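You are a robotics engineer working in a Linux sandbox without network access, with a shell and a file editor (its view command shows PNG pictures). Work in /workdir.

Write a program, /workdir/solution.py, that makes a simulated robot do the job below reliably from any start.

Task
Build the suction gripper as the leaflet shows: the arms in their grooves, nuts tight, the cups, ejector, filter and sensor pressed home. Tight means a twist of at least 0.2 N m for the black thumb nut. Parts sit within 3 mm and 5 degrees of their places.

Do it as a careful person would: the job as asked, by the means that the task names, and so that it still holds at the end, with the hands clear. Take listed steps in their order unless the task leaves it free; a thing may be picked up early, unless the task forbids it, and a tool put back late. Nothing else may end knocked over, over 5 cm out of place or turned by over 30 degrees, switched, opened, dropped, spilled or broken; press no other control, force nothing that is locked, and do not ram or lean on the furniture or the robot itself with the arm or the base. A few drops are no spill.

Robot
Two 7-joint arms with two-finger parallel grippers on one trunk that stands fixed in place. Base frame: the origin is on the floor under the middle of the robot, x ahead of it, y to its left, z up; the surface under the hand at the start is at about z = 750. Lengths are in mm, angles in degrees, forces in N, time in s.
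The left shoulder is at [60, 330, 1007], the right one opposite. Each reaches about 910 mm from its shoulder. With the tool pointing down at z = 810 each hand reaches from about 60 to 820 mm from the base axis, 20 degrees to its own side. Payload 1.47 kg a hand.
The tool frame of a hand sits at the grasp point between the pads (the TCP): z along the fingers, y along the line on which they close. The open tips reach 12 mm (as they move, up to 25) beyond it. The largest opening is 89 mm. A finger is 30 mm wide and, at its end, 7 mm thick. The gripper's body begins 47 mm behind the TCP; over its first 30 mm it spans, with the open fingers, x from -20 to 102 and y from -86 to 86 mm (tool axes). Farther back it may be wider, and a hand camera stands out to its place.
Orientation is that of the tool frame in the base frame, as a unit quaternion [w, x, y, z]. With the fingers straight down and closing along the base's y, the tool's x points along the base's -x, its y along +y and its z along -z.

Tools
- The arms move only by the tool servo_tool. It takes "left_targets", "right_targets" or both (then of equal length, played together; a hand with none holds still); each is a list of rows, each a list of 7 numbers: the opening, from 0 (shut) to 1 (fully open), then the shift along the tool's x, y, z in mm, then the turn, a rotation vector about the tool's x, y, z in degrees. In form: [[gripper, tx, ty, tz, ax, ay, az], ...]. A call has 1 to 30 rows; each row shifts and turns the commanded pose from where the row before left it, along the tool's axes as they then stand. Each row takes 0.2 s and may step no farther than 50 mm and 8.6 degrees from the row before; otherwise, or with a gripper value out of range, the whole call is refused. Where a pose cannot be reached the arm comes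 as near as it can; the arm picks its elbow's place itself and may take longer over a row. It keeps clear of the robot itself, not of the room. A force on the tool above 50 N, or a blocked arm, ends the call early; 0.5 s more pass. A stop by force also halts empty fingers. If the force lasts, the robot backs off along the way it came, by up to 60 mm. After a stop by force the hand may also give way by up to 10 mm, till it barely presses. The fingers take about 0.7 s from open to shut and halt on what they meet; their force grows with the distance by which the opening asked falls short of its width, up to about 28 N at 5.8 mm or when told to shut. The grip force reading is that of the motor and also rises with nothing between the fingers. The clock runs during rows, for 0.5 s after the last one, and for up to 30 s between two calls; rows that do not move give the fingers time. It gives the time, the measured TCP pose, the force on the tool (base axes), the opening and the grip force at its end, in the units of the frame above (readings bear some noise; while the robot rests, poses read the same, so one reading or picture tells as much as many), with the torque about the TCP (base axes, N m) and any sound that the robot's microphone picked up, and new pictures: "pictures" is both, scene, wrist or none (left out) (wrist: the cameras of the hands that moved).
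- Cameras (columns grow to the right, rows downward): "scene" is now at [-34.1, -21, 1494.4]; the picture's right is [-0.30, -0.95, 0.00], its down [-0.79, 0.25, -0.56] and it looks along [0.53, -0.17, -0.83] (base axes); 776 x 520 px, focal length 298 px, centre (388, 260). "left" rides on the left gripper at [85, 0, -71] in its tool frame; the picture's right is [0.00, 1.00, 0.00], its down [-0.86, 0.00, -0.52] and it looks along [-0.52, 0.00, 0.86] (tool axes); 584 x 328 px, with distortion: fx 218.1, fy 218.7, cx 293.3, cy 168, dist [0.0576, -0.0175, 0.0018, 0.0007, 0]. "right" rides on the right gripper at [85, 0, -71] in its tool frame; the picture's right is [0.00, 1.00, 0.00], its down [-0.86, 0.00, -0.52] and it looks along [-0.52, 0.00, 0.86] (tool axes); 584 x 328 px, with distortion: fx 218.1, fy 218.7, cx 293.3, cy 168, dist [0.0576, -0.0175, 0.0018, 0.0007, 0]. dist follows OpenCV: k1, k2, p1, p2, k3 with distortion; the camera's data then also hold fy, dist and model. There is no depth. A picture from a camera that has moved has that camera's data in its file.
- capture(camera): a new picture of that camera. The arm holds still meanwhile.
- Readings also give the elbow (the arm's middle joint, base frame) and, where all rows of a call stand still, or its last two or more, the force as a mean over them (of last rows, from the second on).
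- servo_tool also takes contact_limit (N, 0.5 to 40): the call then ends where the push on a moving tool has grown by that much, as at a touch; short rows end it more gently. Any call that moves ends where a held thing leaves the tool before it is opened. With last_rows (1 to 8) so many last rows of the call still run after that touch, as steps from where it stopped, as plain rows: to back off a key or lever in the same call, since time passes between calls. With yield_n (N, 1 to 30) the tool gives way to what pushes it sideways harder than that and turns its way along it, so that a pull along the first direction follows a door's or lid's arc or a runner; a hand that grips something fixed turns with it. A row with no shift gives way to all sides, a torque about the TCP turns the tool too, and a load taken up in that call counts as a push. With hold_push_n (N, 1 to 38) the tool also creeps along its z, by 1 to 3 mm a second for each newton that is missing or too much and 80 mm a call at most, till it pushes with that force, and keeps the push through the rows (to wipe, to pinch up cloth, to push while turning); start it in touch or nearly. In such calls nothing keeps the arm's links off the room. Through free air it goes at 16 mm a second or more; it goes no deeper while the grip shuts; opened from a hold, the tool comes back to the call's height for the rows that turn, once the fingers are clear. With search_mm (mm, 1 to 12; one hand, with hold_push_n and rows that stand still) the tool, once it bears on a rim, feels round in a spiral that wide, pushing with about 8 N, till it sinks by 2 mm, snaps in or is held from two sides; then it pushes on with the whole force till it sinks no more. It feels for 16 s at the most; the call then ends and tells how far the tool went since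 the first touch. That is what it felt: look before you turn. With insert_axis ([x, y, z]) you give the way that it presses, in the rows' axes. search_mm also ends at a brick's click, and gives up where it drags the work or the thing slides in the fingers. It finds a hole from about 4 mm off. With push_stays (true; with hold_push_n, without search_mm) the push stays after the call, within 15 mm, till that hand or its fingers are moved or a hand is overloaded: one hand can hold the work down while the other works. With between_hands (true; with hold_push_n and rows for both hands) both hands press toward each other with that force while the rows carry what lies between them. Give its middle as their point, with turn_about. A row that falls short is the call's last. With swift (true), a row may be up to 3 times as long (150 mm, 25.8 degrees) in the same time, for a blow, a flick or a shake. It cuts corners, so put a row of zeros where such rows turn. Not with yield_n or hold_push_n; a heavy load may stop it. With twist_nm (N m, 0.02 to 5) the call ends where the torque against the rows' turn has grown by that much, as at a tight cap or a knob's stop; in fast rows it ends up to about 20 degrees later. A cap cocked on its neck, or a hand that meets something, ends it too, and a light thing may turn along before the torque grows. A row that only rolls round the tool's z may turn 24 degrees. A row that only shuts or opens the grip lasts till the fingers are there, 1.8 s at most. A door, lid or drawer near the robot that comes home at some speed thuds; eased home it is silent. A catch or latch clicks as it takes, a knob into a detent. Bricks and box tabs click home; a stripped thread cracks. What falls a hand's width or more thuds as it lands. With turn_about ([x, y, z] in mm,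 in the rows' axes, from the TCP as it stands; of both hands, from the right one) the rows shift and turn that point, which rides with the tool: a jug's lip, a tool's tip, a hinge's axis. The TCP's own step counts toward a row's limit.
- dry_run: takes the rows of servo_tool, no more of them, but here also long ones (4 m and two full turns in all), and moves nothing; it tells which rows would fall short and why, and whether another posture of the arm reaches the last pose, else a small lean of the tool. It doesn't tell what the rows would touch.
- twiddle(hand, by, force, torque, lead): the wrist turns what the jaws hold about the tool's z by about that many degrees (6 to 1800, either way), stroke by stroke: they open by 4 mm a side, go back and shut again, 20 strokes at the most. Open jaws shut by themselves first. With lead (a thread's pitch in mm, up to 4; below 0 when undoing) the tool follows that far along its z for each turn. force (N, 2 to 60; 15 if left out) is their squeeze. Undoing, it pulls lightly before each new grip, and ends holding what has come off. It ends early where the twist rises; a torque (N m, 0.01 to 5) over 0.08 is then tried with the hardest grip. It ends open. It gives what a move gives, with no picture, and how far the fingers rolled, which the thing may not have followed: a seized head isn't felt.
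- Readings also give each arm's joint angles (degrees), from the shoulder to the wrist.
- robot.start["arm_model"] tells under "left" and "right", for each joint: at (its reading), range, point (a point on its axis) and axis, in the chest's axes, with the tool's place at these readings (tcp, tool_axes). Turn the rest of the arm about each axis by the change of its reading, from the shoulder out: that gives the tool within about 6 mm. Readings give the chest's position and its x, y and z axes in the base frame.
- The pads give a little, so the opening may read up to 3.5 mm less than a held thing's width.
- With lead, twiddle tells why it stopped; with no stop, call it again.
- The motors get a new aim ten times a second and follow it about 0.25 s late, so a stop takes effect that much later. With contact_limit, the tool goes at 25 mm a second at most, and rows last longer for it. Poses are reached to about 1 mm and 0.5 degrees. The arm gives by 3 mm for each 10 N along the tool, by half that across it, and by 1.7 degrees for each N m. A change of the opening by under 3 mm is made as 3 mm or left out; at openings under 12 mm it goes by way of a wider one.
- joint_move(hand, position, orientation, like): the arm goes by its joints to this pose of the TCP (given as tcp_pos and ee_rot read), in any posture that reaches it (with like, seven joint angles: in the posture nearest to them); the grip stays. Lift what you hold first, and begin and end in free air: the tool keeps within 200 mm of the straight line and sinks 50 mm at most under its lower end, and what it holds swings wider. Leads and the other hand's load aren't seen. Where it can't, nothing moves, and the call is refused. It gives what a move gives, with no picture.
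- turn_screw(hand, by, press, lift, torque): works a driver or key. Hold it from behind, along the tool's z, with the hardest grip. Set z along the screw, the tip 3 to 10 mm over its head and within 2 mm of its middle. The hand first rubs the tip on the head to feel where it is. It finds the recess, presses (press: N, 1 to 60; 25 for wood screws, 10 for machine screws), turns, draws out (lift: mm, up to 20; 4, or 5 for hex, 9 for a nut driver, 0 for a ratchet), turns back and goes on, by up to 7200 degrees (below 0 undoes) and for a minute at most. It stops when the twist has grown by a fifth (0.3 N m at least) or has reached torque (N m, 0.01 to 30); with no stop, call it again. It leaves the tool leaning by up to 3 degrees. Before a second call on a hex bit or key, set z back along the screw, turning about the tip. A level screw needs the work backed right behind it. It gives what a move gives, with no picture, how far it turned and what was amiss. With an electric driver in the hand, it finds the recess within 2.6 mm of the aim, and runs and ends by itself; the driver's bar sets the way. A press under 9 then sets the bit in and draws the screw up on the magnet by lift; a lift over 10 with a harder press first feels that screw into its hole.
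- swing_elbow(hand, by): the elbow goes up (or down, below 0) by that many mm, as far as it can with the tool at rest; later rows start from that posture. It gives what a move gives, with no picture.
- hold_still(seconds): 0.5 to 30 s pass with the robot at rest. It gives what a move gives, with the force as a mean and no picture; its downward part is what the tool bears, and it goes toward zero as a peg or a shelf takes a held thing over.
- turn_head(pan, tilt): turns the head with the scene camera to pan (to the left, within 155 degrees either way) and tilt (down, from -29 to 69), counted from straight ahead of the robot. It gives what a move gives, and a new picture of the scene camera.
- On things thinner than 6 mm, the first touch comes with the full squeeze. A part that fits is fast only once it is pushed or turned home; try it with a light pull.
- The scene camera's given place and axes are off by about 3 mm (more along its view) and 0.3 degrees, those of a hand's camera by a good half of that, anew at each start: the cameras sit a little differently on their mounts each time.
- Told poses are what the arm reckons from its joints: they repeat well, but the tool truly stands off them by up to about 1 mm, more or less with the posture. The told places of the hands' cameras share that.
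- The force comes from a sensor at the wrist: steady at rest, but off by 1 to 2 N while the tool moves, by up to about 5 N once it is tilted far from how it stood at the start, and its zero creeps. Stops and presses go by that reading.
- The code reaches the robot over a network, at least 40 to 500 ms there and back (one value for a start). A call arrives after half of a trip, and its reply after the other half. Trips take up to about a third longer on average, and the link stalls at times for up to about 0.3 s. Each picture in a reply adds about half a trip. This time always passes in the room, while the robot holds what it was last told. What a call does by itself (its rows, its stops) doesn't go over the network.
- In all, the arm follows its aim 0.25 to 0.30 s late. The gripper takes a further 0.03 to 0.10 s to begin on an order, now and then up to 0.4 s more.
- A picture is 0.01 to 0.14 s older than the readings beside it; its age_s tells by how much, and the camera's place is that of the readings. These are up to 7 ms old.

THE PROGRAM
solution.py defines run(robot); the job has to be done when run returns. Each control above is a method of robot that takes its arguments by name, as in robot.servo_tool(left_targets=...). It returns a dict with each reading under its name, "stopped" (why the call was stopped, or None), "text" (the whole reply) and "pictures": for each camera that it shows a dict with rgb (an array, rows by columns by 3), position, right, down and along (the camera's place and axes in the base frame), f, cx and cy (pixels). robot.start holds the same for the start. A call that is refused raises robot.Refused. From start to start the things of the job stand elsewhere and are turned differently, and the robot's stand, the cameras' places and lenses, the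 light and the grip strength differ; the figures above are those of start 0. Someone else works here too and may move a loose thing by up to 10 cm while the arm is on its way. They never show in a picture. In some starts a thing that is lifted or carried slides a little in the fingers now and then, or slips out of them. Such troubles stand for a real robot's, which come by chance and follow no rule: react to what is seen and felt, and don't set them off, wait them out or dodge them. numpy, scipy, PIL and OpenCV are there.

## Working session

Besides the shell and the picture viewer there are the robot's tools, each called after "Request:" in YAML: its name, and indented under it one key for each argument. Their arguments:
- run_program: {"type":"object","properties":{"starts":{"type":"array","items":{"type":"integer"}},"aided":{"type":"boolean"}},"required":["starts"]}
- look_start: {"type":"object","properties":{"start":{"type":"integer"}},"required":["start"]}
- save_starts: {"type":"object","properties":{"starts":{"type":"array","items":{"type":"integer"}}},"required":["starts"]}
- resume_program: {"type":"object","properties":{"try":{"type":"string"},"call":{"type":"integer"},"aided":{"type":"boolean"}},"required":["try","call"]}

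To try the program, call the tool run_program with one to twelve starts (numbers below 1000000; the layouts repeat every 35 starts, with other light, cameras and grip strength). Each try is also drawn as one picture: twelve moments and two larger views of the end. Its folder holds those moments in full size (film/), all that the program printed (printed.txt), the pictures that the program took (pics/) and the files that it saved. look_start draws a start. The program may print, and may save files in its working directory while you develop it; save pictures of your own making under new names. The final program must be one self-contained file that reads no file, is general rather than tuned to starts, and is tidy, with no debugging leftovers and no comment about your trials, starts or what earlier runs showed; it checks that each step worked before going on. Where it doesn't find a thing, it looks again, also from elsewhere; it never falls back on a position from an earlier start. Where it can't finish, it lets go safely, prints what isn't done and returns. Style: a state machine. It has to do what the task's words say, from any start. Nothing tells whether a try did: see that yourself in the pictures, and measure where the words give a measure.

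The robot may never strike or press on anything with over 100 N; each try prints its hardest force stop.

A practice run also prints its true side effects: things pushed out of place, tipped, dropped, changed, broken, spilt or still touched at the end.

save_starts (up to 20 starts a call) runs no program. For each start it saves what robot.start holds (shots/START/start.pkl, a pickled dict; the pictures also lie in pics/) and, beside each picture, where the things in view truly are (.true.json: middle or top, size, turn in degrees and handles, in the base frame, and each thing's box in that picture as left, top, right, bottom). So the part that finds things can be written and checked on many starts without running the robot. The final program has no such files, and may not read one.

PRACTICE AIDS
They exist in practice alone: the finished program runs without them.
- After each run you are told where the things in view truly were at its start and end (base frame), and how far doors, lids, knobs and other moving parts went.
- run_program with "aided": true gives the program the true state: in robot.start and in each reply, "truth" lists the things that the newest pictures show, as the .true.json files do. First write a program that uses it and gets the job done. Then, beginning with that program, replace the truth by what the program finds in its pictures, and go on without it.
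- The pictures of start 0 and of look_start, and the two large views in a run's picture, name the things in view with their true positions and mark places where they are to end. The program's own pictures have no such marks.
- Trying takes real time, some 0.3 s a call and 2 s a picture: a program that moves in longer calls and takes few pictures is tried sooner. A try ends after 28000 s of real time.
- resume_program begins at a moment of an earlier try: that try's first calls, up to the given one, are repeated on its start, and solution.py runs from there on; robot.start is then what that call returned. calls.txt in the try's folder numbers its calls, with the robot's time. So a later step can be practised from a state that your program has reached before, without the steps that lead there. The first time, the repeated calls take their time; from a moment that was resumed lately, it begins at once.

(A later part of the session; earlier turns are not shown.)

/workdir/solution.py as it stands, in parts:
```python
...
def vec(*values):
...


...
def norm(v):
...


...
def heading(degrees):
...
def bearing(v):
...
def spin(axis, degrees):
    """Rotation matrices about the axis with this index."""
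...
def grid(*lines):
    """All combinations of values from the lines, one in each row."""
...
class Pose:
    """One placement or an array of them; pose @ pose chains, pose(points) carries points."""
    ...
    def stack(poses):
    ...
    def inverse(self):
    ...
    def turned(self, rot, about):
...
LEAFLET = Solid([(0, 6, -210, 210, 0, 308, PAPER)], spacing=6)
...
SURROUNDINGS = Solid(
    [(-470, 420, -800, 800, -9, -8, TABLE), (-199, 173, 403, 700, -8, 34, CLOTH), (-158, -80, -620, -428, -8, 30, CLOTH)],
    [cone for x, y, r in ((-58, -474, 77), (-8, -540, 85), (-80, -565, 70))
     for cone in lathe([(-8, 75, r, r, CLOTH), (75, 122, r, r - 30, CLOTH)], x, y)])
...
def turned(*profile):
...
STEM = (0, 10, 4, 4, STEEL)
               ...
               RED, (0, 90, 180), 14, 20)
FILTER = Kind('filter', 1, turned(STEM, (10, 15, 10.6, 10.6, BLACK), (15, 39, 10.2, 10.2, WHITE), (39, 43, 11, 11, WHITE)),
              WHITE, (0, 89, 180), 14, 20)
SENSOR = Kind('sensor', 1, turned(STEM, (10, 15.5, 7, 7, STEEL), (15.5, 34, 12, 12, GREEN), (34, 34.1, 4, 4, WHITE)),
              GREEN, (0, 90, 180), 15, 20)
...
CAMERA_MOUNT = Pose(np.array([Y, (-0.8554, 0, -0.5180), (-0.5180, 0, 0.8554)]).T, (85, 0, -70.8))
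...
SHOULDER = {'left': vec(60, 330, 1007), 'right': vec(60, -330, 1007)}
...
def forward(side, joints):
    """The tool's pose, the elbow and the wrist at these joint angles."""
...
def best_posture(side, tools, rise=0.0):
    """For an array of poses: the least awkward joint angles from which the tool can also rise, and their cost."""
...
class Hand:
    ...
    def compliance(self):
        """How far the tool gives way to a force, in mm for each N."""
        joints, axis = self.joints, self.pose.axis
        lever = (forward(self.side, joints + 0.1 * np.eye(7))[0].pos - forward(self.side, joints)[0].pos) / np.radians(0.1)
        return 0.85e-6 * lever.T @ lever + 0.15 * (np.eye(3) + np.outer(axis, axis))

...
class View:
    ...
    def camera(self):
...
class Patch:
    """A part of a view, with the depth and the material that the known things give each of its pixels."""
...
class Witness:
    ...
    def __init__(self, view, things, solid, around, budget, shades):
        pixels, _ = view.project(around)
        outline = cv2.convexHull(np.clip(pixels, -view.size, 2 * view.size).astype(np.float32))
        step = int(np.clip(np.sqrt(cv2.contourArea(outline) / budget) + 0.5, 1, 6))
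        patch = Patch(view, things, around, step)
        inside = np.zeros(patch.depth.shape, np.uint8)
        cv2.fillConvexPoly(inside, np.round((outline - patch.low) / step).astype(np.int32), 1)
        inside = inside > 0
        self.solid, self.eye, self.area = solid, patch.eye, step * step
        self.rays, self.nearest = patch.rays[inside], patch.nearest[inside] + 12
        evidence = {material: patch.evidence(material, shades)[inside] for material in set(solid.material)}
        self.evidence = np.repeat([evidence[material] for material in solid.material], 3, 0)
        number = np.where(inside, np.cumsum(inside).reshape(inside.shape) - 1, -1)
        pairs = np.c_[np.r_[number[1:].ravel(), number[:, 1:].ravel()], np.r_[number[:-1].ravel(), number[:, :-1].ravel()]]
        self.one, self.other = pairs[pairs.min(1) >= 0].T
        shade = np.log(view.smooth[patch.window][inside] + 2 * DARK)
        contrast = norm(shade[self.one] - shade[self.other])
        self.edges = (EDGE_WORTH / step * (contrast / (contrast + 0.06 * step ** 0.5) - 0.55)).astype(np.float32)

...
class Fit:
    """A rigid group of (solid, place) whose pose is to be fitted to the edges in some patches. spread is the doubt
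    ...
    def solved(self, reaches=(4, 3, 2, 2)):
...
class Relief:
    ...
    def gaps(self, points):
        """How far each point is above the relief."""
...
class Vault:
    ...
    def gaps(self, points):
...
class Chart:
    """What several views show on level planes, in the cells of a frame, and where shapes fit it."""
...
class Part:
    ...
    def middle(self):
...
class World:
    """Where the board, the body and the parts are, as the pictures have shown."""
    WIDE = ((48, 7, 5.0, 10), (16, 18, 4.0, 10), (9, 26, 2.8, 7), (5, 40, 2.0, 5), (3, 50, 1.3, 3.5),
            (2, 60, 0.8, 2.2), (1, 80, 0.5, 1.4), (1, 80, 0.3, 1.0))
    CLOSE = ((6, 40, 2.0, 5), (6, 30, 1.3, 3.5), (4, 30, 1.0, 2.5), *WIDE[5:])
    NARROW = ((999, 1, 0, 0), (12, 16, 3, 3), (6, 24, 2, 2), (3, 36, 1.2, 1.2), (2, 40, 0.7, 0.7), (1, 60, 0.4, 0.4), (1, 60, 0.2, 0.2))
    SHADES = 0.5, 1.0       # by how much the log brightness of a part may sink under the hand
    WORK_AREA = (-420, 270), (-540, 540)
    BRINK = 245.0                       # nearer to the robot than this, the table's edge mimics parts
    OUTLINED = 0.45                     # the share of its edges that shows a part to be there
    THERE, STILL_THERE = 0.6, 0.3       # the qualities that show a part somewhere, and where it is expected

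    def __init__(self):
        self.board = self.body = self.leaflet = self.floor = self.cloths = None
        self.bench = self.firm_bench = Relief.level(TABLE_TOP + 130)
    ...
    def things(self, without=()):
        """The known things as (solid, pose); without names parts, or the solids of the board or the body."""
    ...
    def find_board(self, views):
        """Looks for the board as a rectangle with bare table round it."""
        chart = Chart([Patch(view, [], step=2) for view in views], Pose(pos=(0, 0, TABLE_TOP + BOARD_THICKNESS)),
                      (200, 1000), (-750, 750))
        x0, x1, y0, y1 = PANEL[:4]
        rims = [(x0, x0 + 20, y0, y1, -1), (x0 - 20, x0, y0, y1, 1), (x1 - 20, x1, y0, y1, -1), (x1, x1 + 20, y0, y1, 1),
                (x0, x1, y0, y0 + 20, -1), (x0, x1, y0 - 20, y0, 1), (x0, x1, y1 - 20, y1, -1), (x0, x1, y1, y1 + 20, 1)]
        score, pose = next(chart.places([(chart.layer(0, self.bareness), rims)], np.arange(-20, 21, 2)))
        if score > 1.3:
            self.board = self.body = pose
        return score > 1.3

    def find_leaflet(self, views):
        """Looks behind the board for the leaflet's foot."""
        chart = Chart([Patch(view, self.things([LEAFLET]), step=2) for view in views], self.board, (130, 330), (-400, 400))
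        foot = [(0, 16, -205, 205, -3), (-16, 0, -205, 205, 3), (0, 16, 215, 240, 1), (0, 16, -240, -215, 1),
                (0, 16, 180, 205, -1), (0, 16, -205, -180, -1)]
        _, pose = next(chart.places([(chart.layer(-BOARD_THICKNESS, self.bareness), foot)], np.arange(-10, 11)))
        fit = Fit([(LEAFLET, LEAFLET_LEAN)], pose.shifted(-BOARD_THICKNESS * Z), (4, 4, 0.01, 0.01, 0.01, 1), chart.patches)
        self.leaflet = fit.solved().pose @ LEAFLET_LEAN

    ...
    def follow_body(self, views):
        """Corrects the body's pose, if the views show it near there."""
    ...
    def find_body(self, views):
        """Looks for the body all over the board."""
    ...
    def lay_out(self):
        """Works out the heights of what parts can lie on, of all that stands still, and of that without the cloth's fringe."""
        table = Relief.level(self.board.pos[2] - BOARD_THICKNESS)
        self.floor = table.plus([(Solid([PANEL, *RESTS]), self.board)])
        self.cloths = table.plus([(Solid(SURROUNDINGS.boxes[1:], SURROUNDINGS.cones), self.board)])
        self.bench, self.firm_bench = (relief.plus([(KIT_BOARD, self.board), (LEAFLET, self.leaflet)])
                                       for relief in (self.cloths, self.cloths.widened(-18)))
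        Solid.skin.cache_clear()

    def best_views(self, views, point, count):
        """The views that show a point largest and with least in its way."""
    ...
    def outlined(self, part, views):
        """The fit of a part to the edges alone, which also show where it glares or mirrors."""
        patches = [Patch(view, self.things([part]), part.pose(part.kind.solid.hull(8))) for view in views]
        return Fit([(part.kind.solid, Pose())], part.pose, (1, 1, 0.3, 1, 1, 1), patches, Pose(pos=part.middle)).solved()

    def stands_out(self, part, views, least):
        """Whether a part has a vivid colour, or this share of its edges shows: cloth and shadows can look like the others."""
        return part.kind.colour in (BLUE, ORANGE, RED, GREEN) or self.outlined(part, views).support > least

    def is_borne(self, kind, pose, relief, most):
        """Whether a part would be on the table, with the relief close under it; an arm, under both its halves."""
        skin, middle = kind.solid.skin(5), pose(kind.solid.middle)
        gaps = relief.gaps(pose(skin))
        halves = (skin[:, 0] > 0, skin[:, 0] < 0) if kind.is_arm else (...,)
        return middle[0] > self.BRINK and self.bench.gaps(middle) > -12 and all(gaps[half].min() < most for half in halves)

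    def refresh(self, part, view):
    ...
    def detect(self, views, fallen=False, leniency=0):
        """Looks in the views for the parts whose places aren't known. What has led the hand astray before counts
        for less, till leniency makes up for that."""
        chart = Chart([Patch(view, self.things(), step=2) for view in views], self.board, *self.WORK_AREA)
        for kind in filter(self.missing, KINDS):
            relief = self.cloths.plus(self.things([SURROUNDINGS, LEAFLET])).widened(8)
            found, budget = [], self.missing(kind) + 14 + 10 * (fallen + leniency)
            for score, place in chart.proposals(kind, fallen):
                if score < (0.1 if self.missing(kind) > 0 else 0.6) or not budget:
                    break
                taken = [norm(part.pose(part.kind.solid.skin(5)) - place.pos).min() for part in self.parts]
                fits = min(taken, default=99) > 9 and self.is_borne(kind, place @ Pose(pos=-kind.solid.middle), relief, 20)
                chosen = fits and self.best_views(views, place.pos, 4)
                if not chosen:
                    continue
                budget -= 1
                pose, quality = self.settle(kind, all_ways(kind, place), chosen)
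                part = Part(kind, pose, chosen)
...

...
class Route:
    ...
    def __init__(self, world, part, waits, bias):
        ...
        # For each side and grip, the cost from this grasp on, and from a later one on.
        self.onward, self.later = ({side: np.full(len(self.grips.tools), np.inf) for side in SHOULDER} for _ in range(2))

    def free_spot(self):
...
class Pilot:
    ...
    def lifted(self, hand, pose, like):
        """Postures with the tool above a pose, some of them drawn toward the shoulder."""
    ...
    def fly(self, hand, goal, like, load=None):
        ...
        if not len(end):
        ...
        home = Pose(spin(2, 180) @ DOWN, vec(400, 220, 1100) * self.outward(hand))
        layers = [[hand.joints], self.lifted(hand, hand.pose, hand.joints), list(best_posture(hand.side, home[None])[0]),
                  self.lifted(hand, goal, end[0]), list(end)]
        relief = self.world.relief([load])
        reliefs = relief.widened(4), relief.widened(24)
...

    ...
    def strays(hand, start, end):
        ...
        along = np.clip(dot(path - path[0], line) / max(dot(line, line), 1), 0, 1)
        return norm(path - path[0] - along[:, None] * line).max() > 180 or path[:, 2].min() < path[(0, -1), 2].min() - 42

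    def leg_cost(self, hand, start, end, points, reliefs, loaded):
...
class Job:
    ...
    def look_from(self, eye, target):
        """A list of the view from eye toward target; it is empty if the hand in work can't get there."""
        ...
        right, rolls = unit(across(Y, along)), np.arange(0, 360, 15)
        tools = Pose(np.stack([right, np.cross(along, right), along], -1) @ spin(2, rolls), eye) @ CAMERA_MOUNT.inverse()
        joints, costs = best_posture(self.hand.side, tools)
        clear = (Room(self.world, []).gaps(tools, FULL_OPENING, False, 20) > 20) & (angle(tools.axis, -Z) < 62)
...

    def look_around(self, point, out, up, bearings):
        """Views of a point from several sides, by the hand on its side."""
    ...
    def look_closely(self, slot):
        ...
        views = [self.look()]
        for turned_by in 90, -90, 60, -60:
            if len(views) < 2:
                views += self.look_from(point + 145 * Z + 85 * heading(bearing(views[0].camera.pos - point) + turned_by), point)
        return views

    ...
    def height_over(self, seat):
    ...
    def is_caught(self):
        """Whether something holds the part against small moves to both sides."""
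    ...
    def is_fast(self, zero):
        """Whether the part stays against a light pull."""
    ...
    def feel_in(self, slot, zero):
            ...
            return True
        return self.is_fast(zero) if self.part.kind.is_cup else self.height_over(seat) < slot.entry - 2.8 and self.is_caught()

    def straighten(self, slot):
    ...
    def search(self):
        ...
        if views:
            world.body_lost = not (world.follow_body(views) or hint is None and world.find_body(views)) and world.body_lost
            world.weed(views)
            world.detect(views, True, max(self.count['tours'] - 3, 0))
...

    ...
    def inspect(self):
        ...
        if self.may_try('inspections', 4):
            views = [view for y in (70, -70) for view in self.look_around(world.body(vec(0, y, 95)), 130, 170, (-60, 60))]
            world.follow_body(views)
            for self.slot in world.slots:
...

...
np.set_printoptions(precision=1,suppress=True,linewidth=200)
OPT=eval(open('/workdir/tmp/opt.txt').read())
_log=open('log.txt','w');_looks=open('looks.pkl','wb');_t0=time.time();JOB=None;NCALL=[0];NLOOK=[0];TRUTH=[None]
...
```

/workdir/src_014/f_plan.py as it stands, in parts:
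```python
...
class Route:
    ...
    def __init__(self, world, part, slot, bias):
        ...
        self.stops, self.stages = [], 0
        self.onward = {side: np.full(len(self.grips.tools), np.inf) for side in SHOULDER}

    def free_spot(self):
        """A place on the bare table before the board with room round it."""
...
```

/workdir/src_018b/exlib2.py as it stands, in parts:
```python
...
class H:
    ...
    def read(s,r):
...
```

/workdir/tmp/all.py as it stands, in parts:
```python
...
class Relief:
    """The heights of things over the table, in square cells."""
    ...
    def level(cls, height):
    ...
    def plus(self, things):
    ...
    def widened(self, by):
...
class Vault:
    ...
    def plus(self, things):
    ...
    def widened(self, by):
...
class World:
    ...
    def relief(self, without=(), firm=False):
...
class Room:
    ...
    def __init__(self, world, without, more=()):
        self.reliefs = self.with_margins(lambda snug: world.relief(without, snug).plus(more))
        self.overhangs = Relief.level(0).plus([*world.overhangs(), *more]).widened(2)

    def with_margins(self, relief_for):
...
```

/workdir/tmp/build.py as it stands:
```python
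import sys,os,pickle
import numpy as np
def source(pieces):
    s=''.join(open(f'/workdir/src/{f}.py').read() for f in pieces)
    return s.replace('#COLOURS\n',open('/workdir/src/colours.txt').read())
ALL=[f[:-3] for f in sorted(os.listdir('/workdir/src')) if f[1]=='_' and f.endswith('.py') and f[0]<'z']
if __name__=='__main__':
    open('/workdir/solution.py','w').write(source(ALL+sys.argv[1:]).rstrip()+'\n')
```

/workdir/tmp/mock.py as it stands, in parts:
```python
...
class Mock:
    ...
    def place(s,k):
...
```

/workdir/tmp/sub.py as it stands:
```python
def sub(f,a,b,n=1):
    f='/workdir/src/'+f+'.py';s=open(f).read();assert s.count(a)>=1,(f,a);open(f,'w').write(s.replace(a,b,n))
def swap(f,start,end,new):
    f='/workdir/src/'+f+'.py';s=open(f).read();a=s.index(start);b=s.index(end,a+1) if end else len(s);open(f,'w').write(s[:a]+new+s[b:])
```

```bash
cd /workdir; python - <<'E'
exec(open('/workdir/tmp/sub.py').read())
sub('b_models','''    [(-470, 420, -800, 800, -9, -8, TABLE), (-199, 173, 403, 700, -8, 34, CLOTH), (-158, -80, -620, -428, -8, 30, CLOTH)],''','''    [(-470, 420, -800, 800, -9, -8, TABLE), (-199, 173, 403, 700, -8, 34, CLOTH),
     (-158, -80, -620, -428, -8, 30, CLOTH)],''')
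sub('b_models','''turned(STEM, (10, 15, 10.6, 10.6, BLACK), (15, 39, 10.2, 10.2, WHITE), (39, 43, 11, 11, WHITE)),
''','''turned(STEM, (10, 15, 10.6, 10.6, BLACK), (15, 39, 10.2, 10.2, WHITE),
                                  (39, 43, 11, 11, WHITE)),
''')
sub('c_hands','''        lever = (forward(self.side, joints + 0.1 * np.eye(7))[0].pos - forward(self.side, joints)[0].pos) / np.radians(0.1)
''','''        here, nudged = (forward(self.side, angles)[0].pos for angles in (joints, joints + 0.1 * np.eye(7)))
        lever = (nudged - here) / np.radians(0.1)
''')
sub('d_vision','''        pairs = np.c_[np.r_[number[1:].ravel(), number[:, 1:].ravel()], np.r_[number[:-1].ravel(), number[:, :-1].ravel()]]
''','''        pairs = np.c_[np.r_[number[1:].ravel(), number[:, 1:].ravel()],
                      np.r_[number[:-1].ravel(), number[:, :-1].ravel()]]
''')
sub('e_world','''(3, 36, 1.2, 1.2), (2, 40, 0.7, 0.7), (1, 60, 0.4, 0.4), (1, 60, 0.2, 0.2))''','''(3, 36, 1.2, 1.2), (2, 40, 0.7, 0.7),
              (1, 60, 0.4, 0.4), (1, 60, 0.2, 0.2))''')
sub('e_world','''        rims = [(x0, x0 + 20, y0, y1, -1), (x0 - 20, x0, y0, y1, 1), (x1 - 20, x1, y0, y1, -1), (x1, x1 + 20, y0, y1, 1),
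                (x0, x1, y0, y0 + 20, -1), (x0, x1, y0 - 20, y0, 1), (x0, x1, y1 - 20, y1, -1), (x0, x1, y1, y1 + 20, 1)]
''','''        rims = [(x0, x0 + 20, y0, y1, -1), (x0 - 20, x0, y0, y1, 1),
                (x1 - 20, x1, y0, y1, -1), (x1, x1 + 20, y0, y1, 1),
                (x0, x1, y0, y0 + 20, -1), (x0, x1, y0 - 20, y0, 1),
                (x0, x1, y1 - 20, y1, -1), (x0, x1, y1, y1 + 20, 1)]
''')
sub('e_world','''        chart = Chart([Patch(view, self.things([LEAFLET]), step=2) for view in views], self.board, (130, 330), (-400, 400))
''','''        patches = [Patch(view, self.things([LEAFLET]), step=2) for view in views]
        chart = Chart(patches, self.board, (130, 330), (-400, 400))
''')
sub('e_world','''(4, 4, 0.01, 0.01, 0.01, 1), chart.patches)''','''(4, 4, 0.01, 0.01, 0.01, 1), patches)''')
sub('e_world','''"""Works out the heights of what parts can lie on, of all that stands still, and of that without the cloth's fringe."""''','''"""Works out the heights of what parts lie on, of all that stands still, and of that without cloth fringes."""''')
sub('e_world','''        return Fit([(part.kind.solid, Pose())], part.pose, (1, 1, 0.3, 1, 1, 1), patches, Pose(pos=part.middle)).solved()
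''','''        fit = Fit([(part.kind.solid, Pose())], part.pose, (1, 1, 0.3, 1, 1, 1), patches, Pose(pos=part.middle))
        return fit.solved()
''')
sub('e_world','''"""Whether a part has a vivid colour, or this share of its edges shows: cloth and shadows can look like the others."""''','''"""Whether a part has a vivid colour or this share of its edges shows: cloth and shadows mimic the others."""''')
sub('e_world','''        return middle[0] > self.BRINK and self.bench.gaps(middle) > -12 and all(gaps[half].min() < most for half in halves)
''','''        on_table = middle[0] > self.BRINK and self.bench.gaps(middle) > -12
        return on_table and all(gaps[half].min() < most for half in halves)
''')
sub('e_world','''                fits = min(taken, default=99) > 9 and self.is_borne(kind, place @ Pose(pos=-kind.solid.middle), relief, 20)
                chosen = fits and self.best_views(views, place.pos, 4)
''','''                borne = self.is_borne(kind, place @ Pose(pos=-kind.solid.middle), relief, 20)
                chosen = borne and min(taken, default=99) > 9 and self.best_views(views, place.pos, 4)
''')
sub('f_plan','''        self.onward, self.later = ({side: np.full(len(self.grips.tools), np.inf) for side in SHOULDER} for _ in range(2))
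''','''        self.onward = {side: np.full(len(self.grips.tools), np.inf) for side in SHOULDER}
        self.later = dict(self.onward)
''')
sub('f_plan','''        layers = [[hand.joints], self.lifted(hand, hand.pose, hand.joints), list(best_posture(hand.side, home[None])[0]),
                  self.lifted(hand, goal, end[0]), list(end)]
''','''        layers = [[hand.joints], self.lifted(hand, hand.pose, hand.joints),
                  list(best_posture(hand.side, home[None])[0]), self.lifted(hand, goal, end[0]), list(end)]
''')
sub('f_plan','''        return norm(path - path[0] - along[:, None] * line).max() > 180 or path[:, 2].min() < path[(0, -1), 2].min() - 42
''','''        wide = norm(path - path[0] - along[:, None] * line).max() > 180
        return wide or path[:, 2].min() < path[(0, -1), 2].min() - 42
''')
sub('g_job','''        tools = Pose(np.stack([right, np.cross(along, right), along], -1) @ spin(2, rolls), eye) @ CAMERA_MOUNT.inverse()
''','''        cameras = Pose(np.stack([right, np.cross(along, right), along], -1) @ spin(2, rolls), eye)
        tools = cameras @ CAMERA_MOUNT.inverse()
''')
sub('g_job','''        for turned_by in 90, -90, 60, -60:
            if len(views) < 2:
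                views += self.look_from(point + 145 * Z + 85 * heading(bearing(views[0].camera.pos - point) + turned_by), point)
''','''        for out in heading(bearing(views[0].camera.pos - point) + vec(90, -90, 60, -60)):
            if len(views) < 2:
                views += self.look_from(point + 145 * Z + 85 * out, point)
''')
sub('g_job','''        return self.is_fast(zero) if self.part.kind.is_cup else self.height_over(seat) < slot.entry - 2.8 and self.is_caught()
''','''        if self.part.kind.is_cup:
            return self.is_fast(zero)
        return self.height_over(seat) < slot.entry - 2.8 and self.is_caught()
''')
sub('g_job','''            world.body_lost = not (world.follow_body(views) or hint is None and world.find_body(views)) and world.body_lost
''','''            if world.follow_body(views) or hint is None and world.find_body(views):
                world.body_lost = False
''')
sub('g_job','''            views = [view for y in (70, -70) for view in self.look_around(world.body(vec(0, y, 95)), 130, 170, (-60, 60))]
''','''            halves = world.body(grid([0], (70, -70), [95]))
            views = [view for half in halves for view in self.look_around(half, 130, 170, (-60, 60))]
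''')
sub('z_debug',"OPT=eval(open('/workdir/tmp/opt.txt').read())","OPT=#OPT")
s=open('/workdir/tmp/build.py').read()
s=s.replace("    return s.replace(","    return s.replace('#OPT',open('/workdir/tmp/opt.txt').read().strip()).replace(")
open('/workdir/tmp/build.py','w').write(s)
E
awk 'length>120{print FILENAME":"FNR": "length}' src/[a-g]_*.py; echo "dict(sim_limit=3300,real_limit=6600)" > tmp/opt.txt; python tmp/build.py z_debug; grep -n "^OPT" solution.py; cat tmp/mock.py | head -30; cat tmp/plan_a.txt | cut -c1-300 | grep -B1 "none\|NO " | cut -c1-200; grep -c layout tmp/plan_a.txt
```

```text
2565:OPT=dict(sim_limit=3300,real_limit=6600)
# crude kinematic stand-in for the robot, to catch coding errors: python tmp/mock.py layout [seed] [slip chance]
import sys,os
ARGS=sys.argv[1:];_n=__name__;__name__='x';exec(open('/workdir/tmp/plan.py').read().replace("'tmp/off.py'","'/workdir/tmp/off.py'"));__name__=_n
d='/workdir/runs/mock_%s'%ARGS[0];os.makedirs(d,exist_ok=True);os.chdir(d)
exec(open('/workdir/src/z_debug.py').read().replace("eval(open('/workdir/tmp/opt.txt').read())","{}"))
class Mock:
    class Refused(Exception): pass
    def __init__(s,layout,seed,slip):
        s.rng=np.random.default_rng(seed);s.W=world_of(layout,s.rng);s.slip=slip;s.t=0;s.snapped=set()
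        s.aim={'left':Pose(DOWN,(446,125,1028)),'right':Pose(DOWN,(418,-199,1084))};s.pose=dict(s.aim)
        s.q={k:best_posture(k,p[None])[0][0] for k,p in s.aim.items()};s.w={k:88.8 for k in s.aim};s.held={k:None for k in s.aim};s.f={k:0 for k in s.aim}
        s.start=s.reply()
    def reply(s,stopped=None,text=''):
        r=dict(time_s=s.t,stopped=stopped,text=text)
        for k,p in s.pose.items():
            r.update({k+'_tcp_pos':p.pos.tolist(),k+'_ee_rot':np.roll(Rotation.from_matrix(np.array(p.rot)).as_quat(),1).tolist(),k+'_force':[0,0,s.f[k]],k+'_grip_width':round(s.w[k],1),k+'_joint angles':s.q[k].tolist()})
        return r
    def slot_under(s,part):
        for sl in s.W.slots+s.W.sockets:
            if (sl.kind is part.kind or sl.kind is None and part.kind in FITTINGS) and sl.part in(None,part):
                off=s.W.seat(sl).inverse()@part.pose
                if norm(off.pos[:2])<2.5 and angle(off.axis,Z)<10 and off.pos[2]<sl.entry+30: return sl
    def gap(s,part):
        sl=s.slot_under(part)
        if sl: return part.pose.pos[2]-s.W.seat(sl).pos[2]-(0 if part in s.snapped else sl.slack),sl
        return s.W.floor.plus(s.W.things([part,SURROUNDINGS,KIT_BOARD,LEAFLET])).gaps(part.pose(part.kind.solid.skin(3))).min(),None
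    def release(s,k,wild=False):
        part,_=s.held[k];s.held[k]=None;g,sl=s.gap(part)
        if sl: s.W.put(part,s.W.seat(sl).shifted((0 if part in s.snapped else sl.slack)*Z),sl);return
        q=guess_of(part.kind,part.pose)
   left arm                     |ASIDE blue cup [762 -96 774] t0 l lean30 a 30 op52 c16.4 -> rest0 30 | [633 319 789] t25 l lean26 a  0 op31 c 8.6 -> slot  0 4s
   ejector                      |(none [ 855. -252.  759.]) |NO PICK |F l6 0s
26
```

```bash
cd /workdir; sed -i "s|.replace(\"eval(open('/workdir/tmp/opt.txt').read())\",\"{}\")|.replace('#OPT','{}')|" tmp/mock.py; timeout 280 python tmp/mock.py 26 1 0.01 2>&1 | tail -12 | cut -c1-200; grep -c Traceback runs/mock_26/log.txt; cat tmp/plan_a.txt | cut -c1-300 | grep -B1 "none\|NO " | cut -c1-200; grep -c layout tmp/plan_a.txt
```

```text
^^^^^^^^^^^^^^^^^^^^^^^^^^^^^^^^^^^^^^^^^^^^^^^^^^^^^^^^^^^^^^^^^^^^^
  File "/workdir/tmp/all.py", line 2059, in look_from
    clear = (Room(self.world, []).gaps(tools, FULL_OPENING, False, 20) > 20) & (angle(tools.axis, -Z) < 62)
             ~~~~^^^^^^^^^^^^^^^^
  File "/workdir/tmp/all.py", line 1550, in __init__
    self.overhangs = Relief.level(0).plus([*world.overhangs(), *more]).widened(2)
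                     ~~~~~~~~~~~~~~~~~~~~^^^^^^^^^^^^^^^^^^^^^^^^^^^^^
  File "/workdir/tmp/all.py", line 955, in plus
    points = pose(solid.skin(1.4))
TypeError: 'NoneType' object is not callable

mock mounted 0 fast 0 calls [0] looks [0]
1
   left arm                     |ASIDE blue cup [762 -96 774] t0 l lean30 a 30 op52 c16.4 -> rest0 30 | [633 319 789] t25 l lean26 a  0 op31 c 8.6 -> slot  0 4s
   ejector                      |(none [ 855. -252.  759.]) |NO PICK |F l6 0s
27
```

```bash
cd /workdir; python - <<'E'
exec(open('/workdir/tmp/sub.py').read())
sub('f_plan','''        self.reliefs = self.with_margins(lambda snug: world.relief(without, snug).plus(more))
        self.overhangs = Relief.level(0).plus([*world.overhangs(), *more]).widened(2)
''','''        self.world, self.more = world, more
        self.reliefs = self.with_margins(lambda snug: world.relief(without, snug).plus(more))

    @functools.cached_property
    def overhangs(self):
        return Relief.level(0).plus([*self.world.overhangs(), *self.more]).widened(2)
''')
E
python tmp/build.py z_debug; timeout 400 python tmp/mock.py 26 1 0.01 2>&1 | tail -8 | cut -c1-200; grep -c Traceback runs/mock_26/log.txt; grep -c "is in place" runs/mock_26/log.txt; cat tmp/plan_a.txt | cut -c1-300 | grep -B1 "none\|NO " | cut -c1-200; grep -c layout tmp/plan_a.txt
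```

```text
the blue cup met nothing at its place.
the blue cup met nothing at its place.
the blue cup met nothing at its place.
the blue cup met nothing at its place.
the blue cup met nothing at its place.
the blue cup met nothing at its place.
Not done: near cup of the right arm, far cup of the middle arm, near cup of the middle arm, ejector, filter, sensor.
mock mounted 9 fast 7 calls [1114] looks [290]
0
9
   left arm                     |ASIDE blue cup [762 -96 774] t0 l lean30 a 30 op52 c16.4 -> rest0 30 | [633 319 789] t25 l lean26 a  0 op31 c 8.6 -> slot  0 4s
   ejector                      |(none [ 855. -252.  759.]) |NO PICK |F l6 0s
34
```

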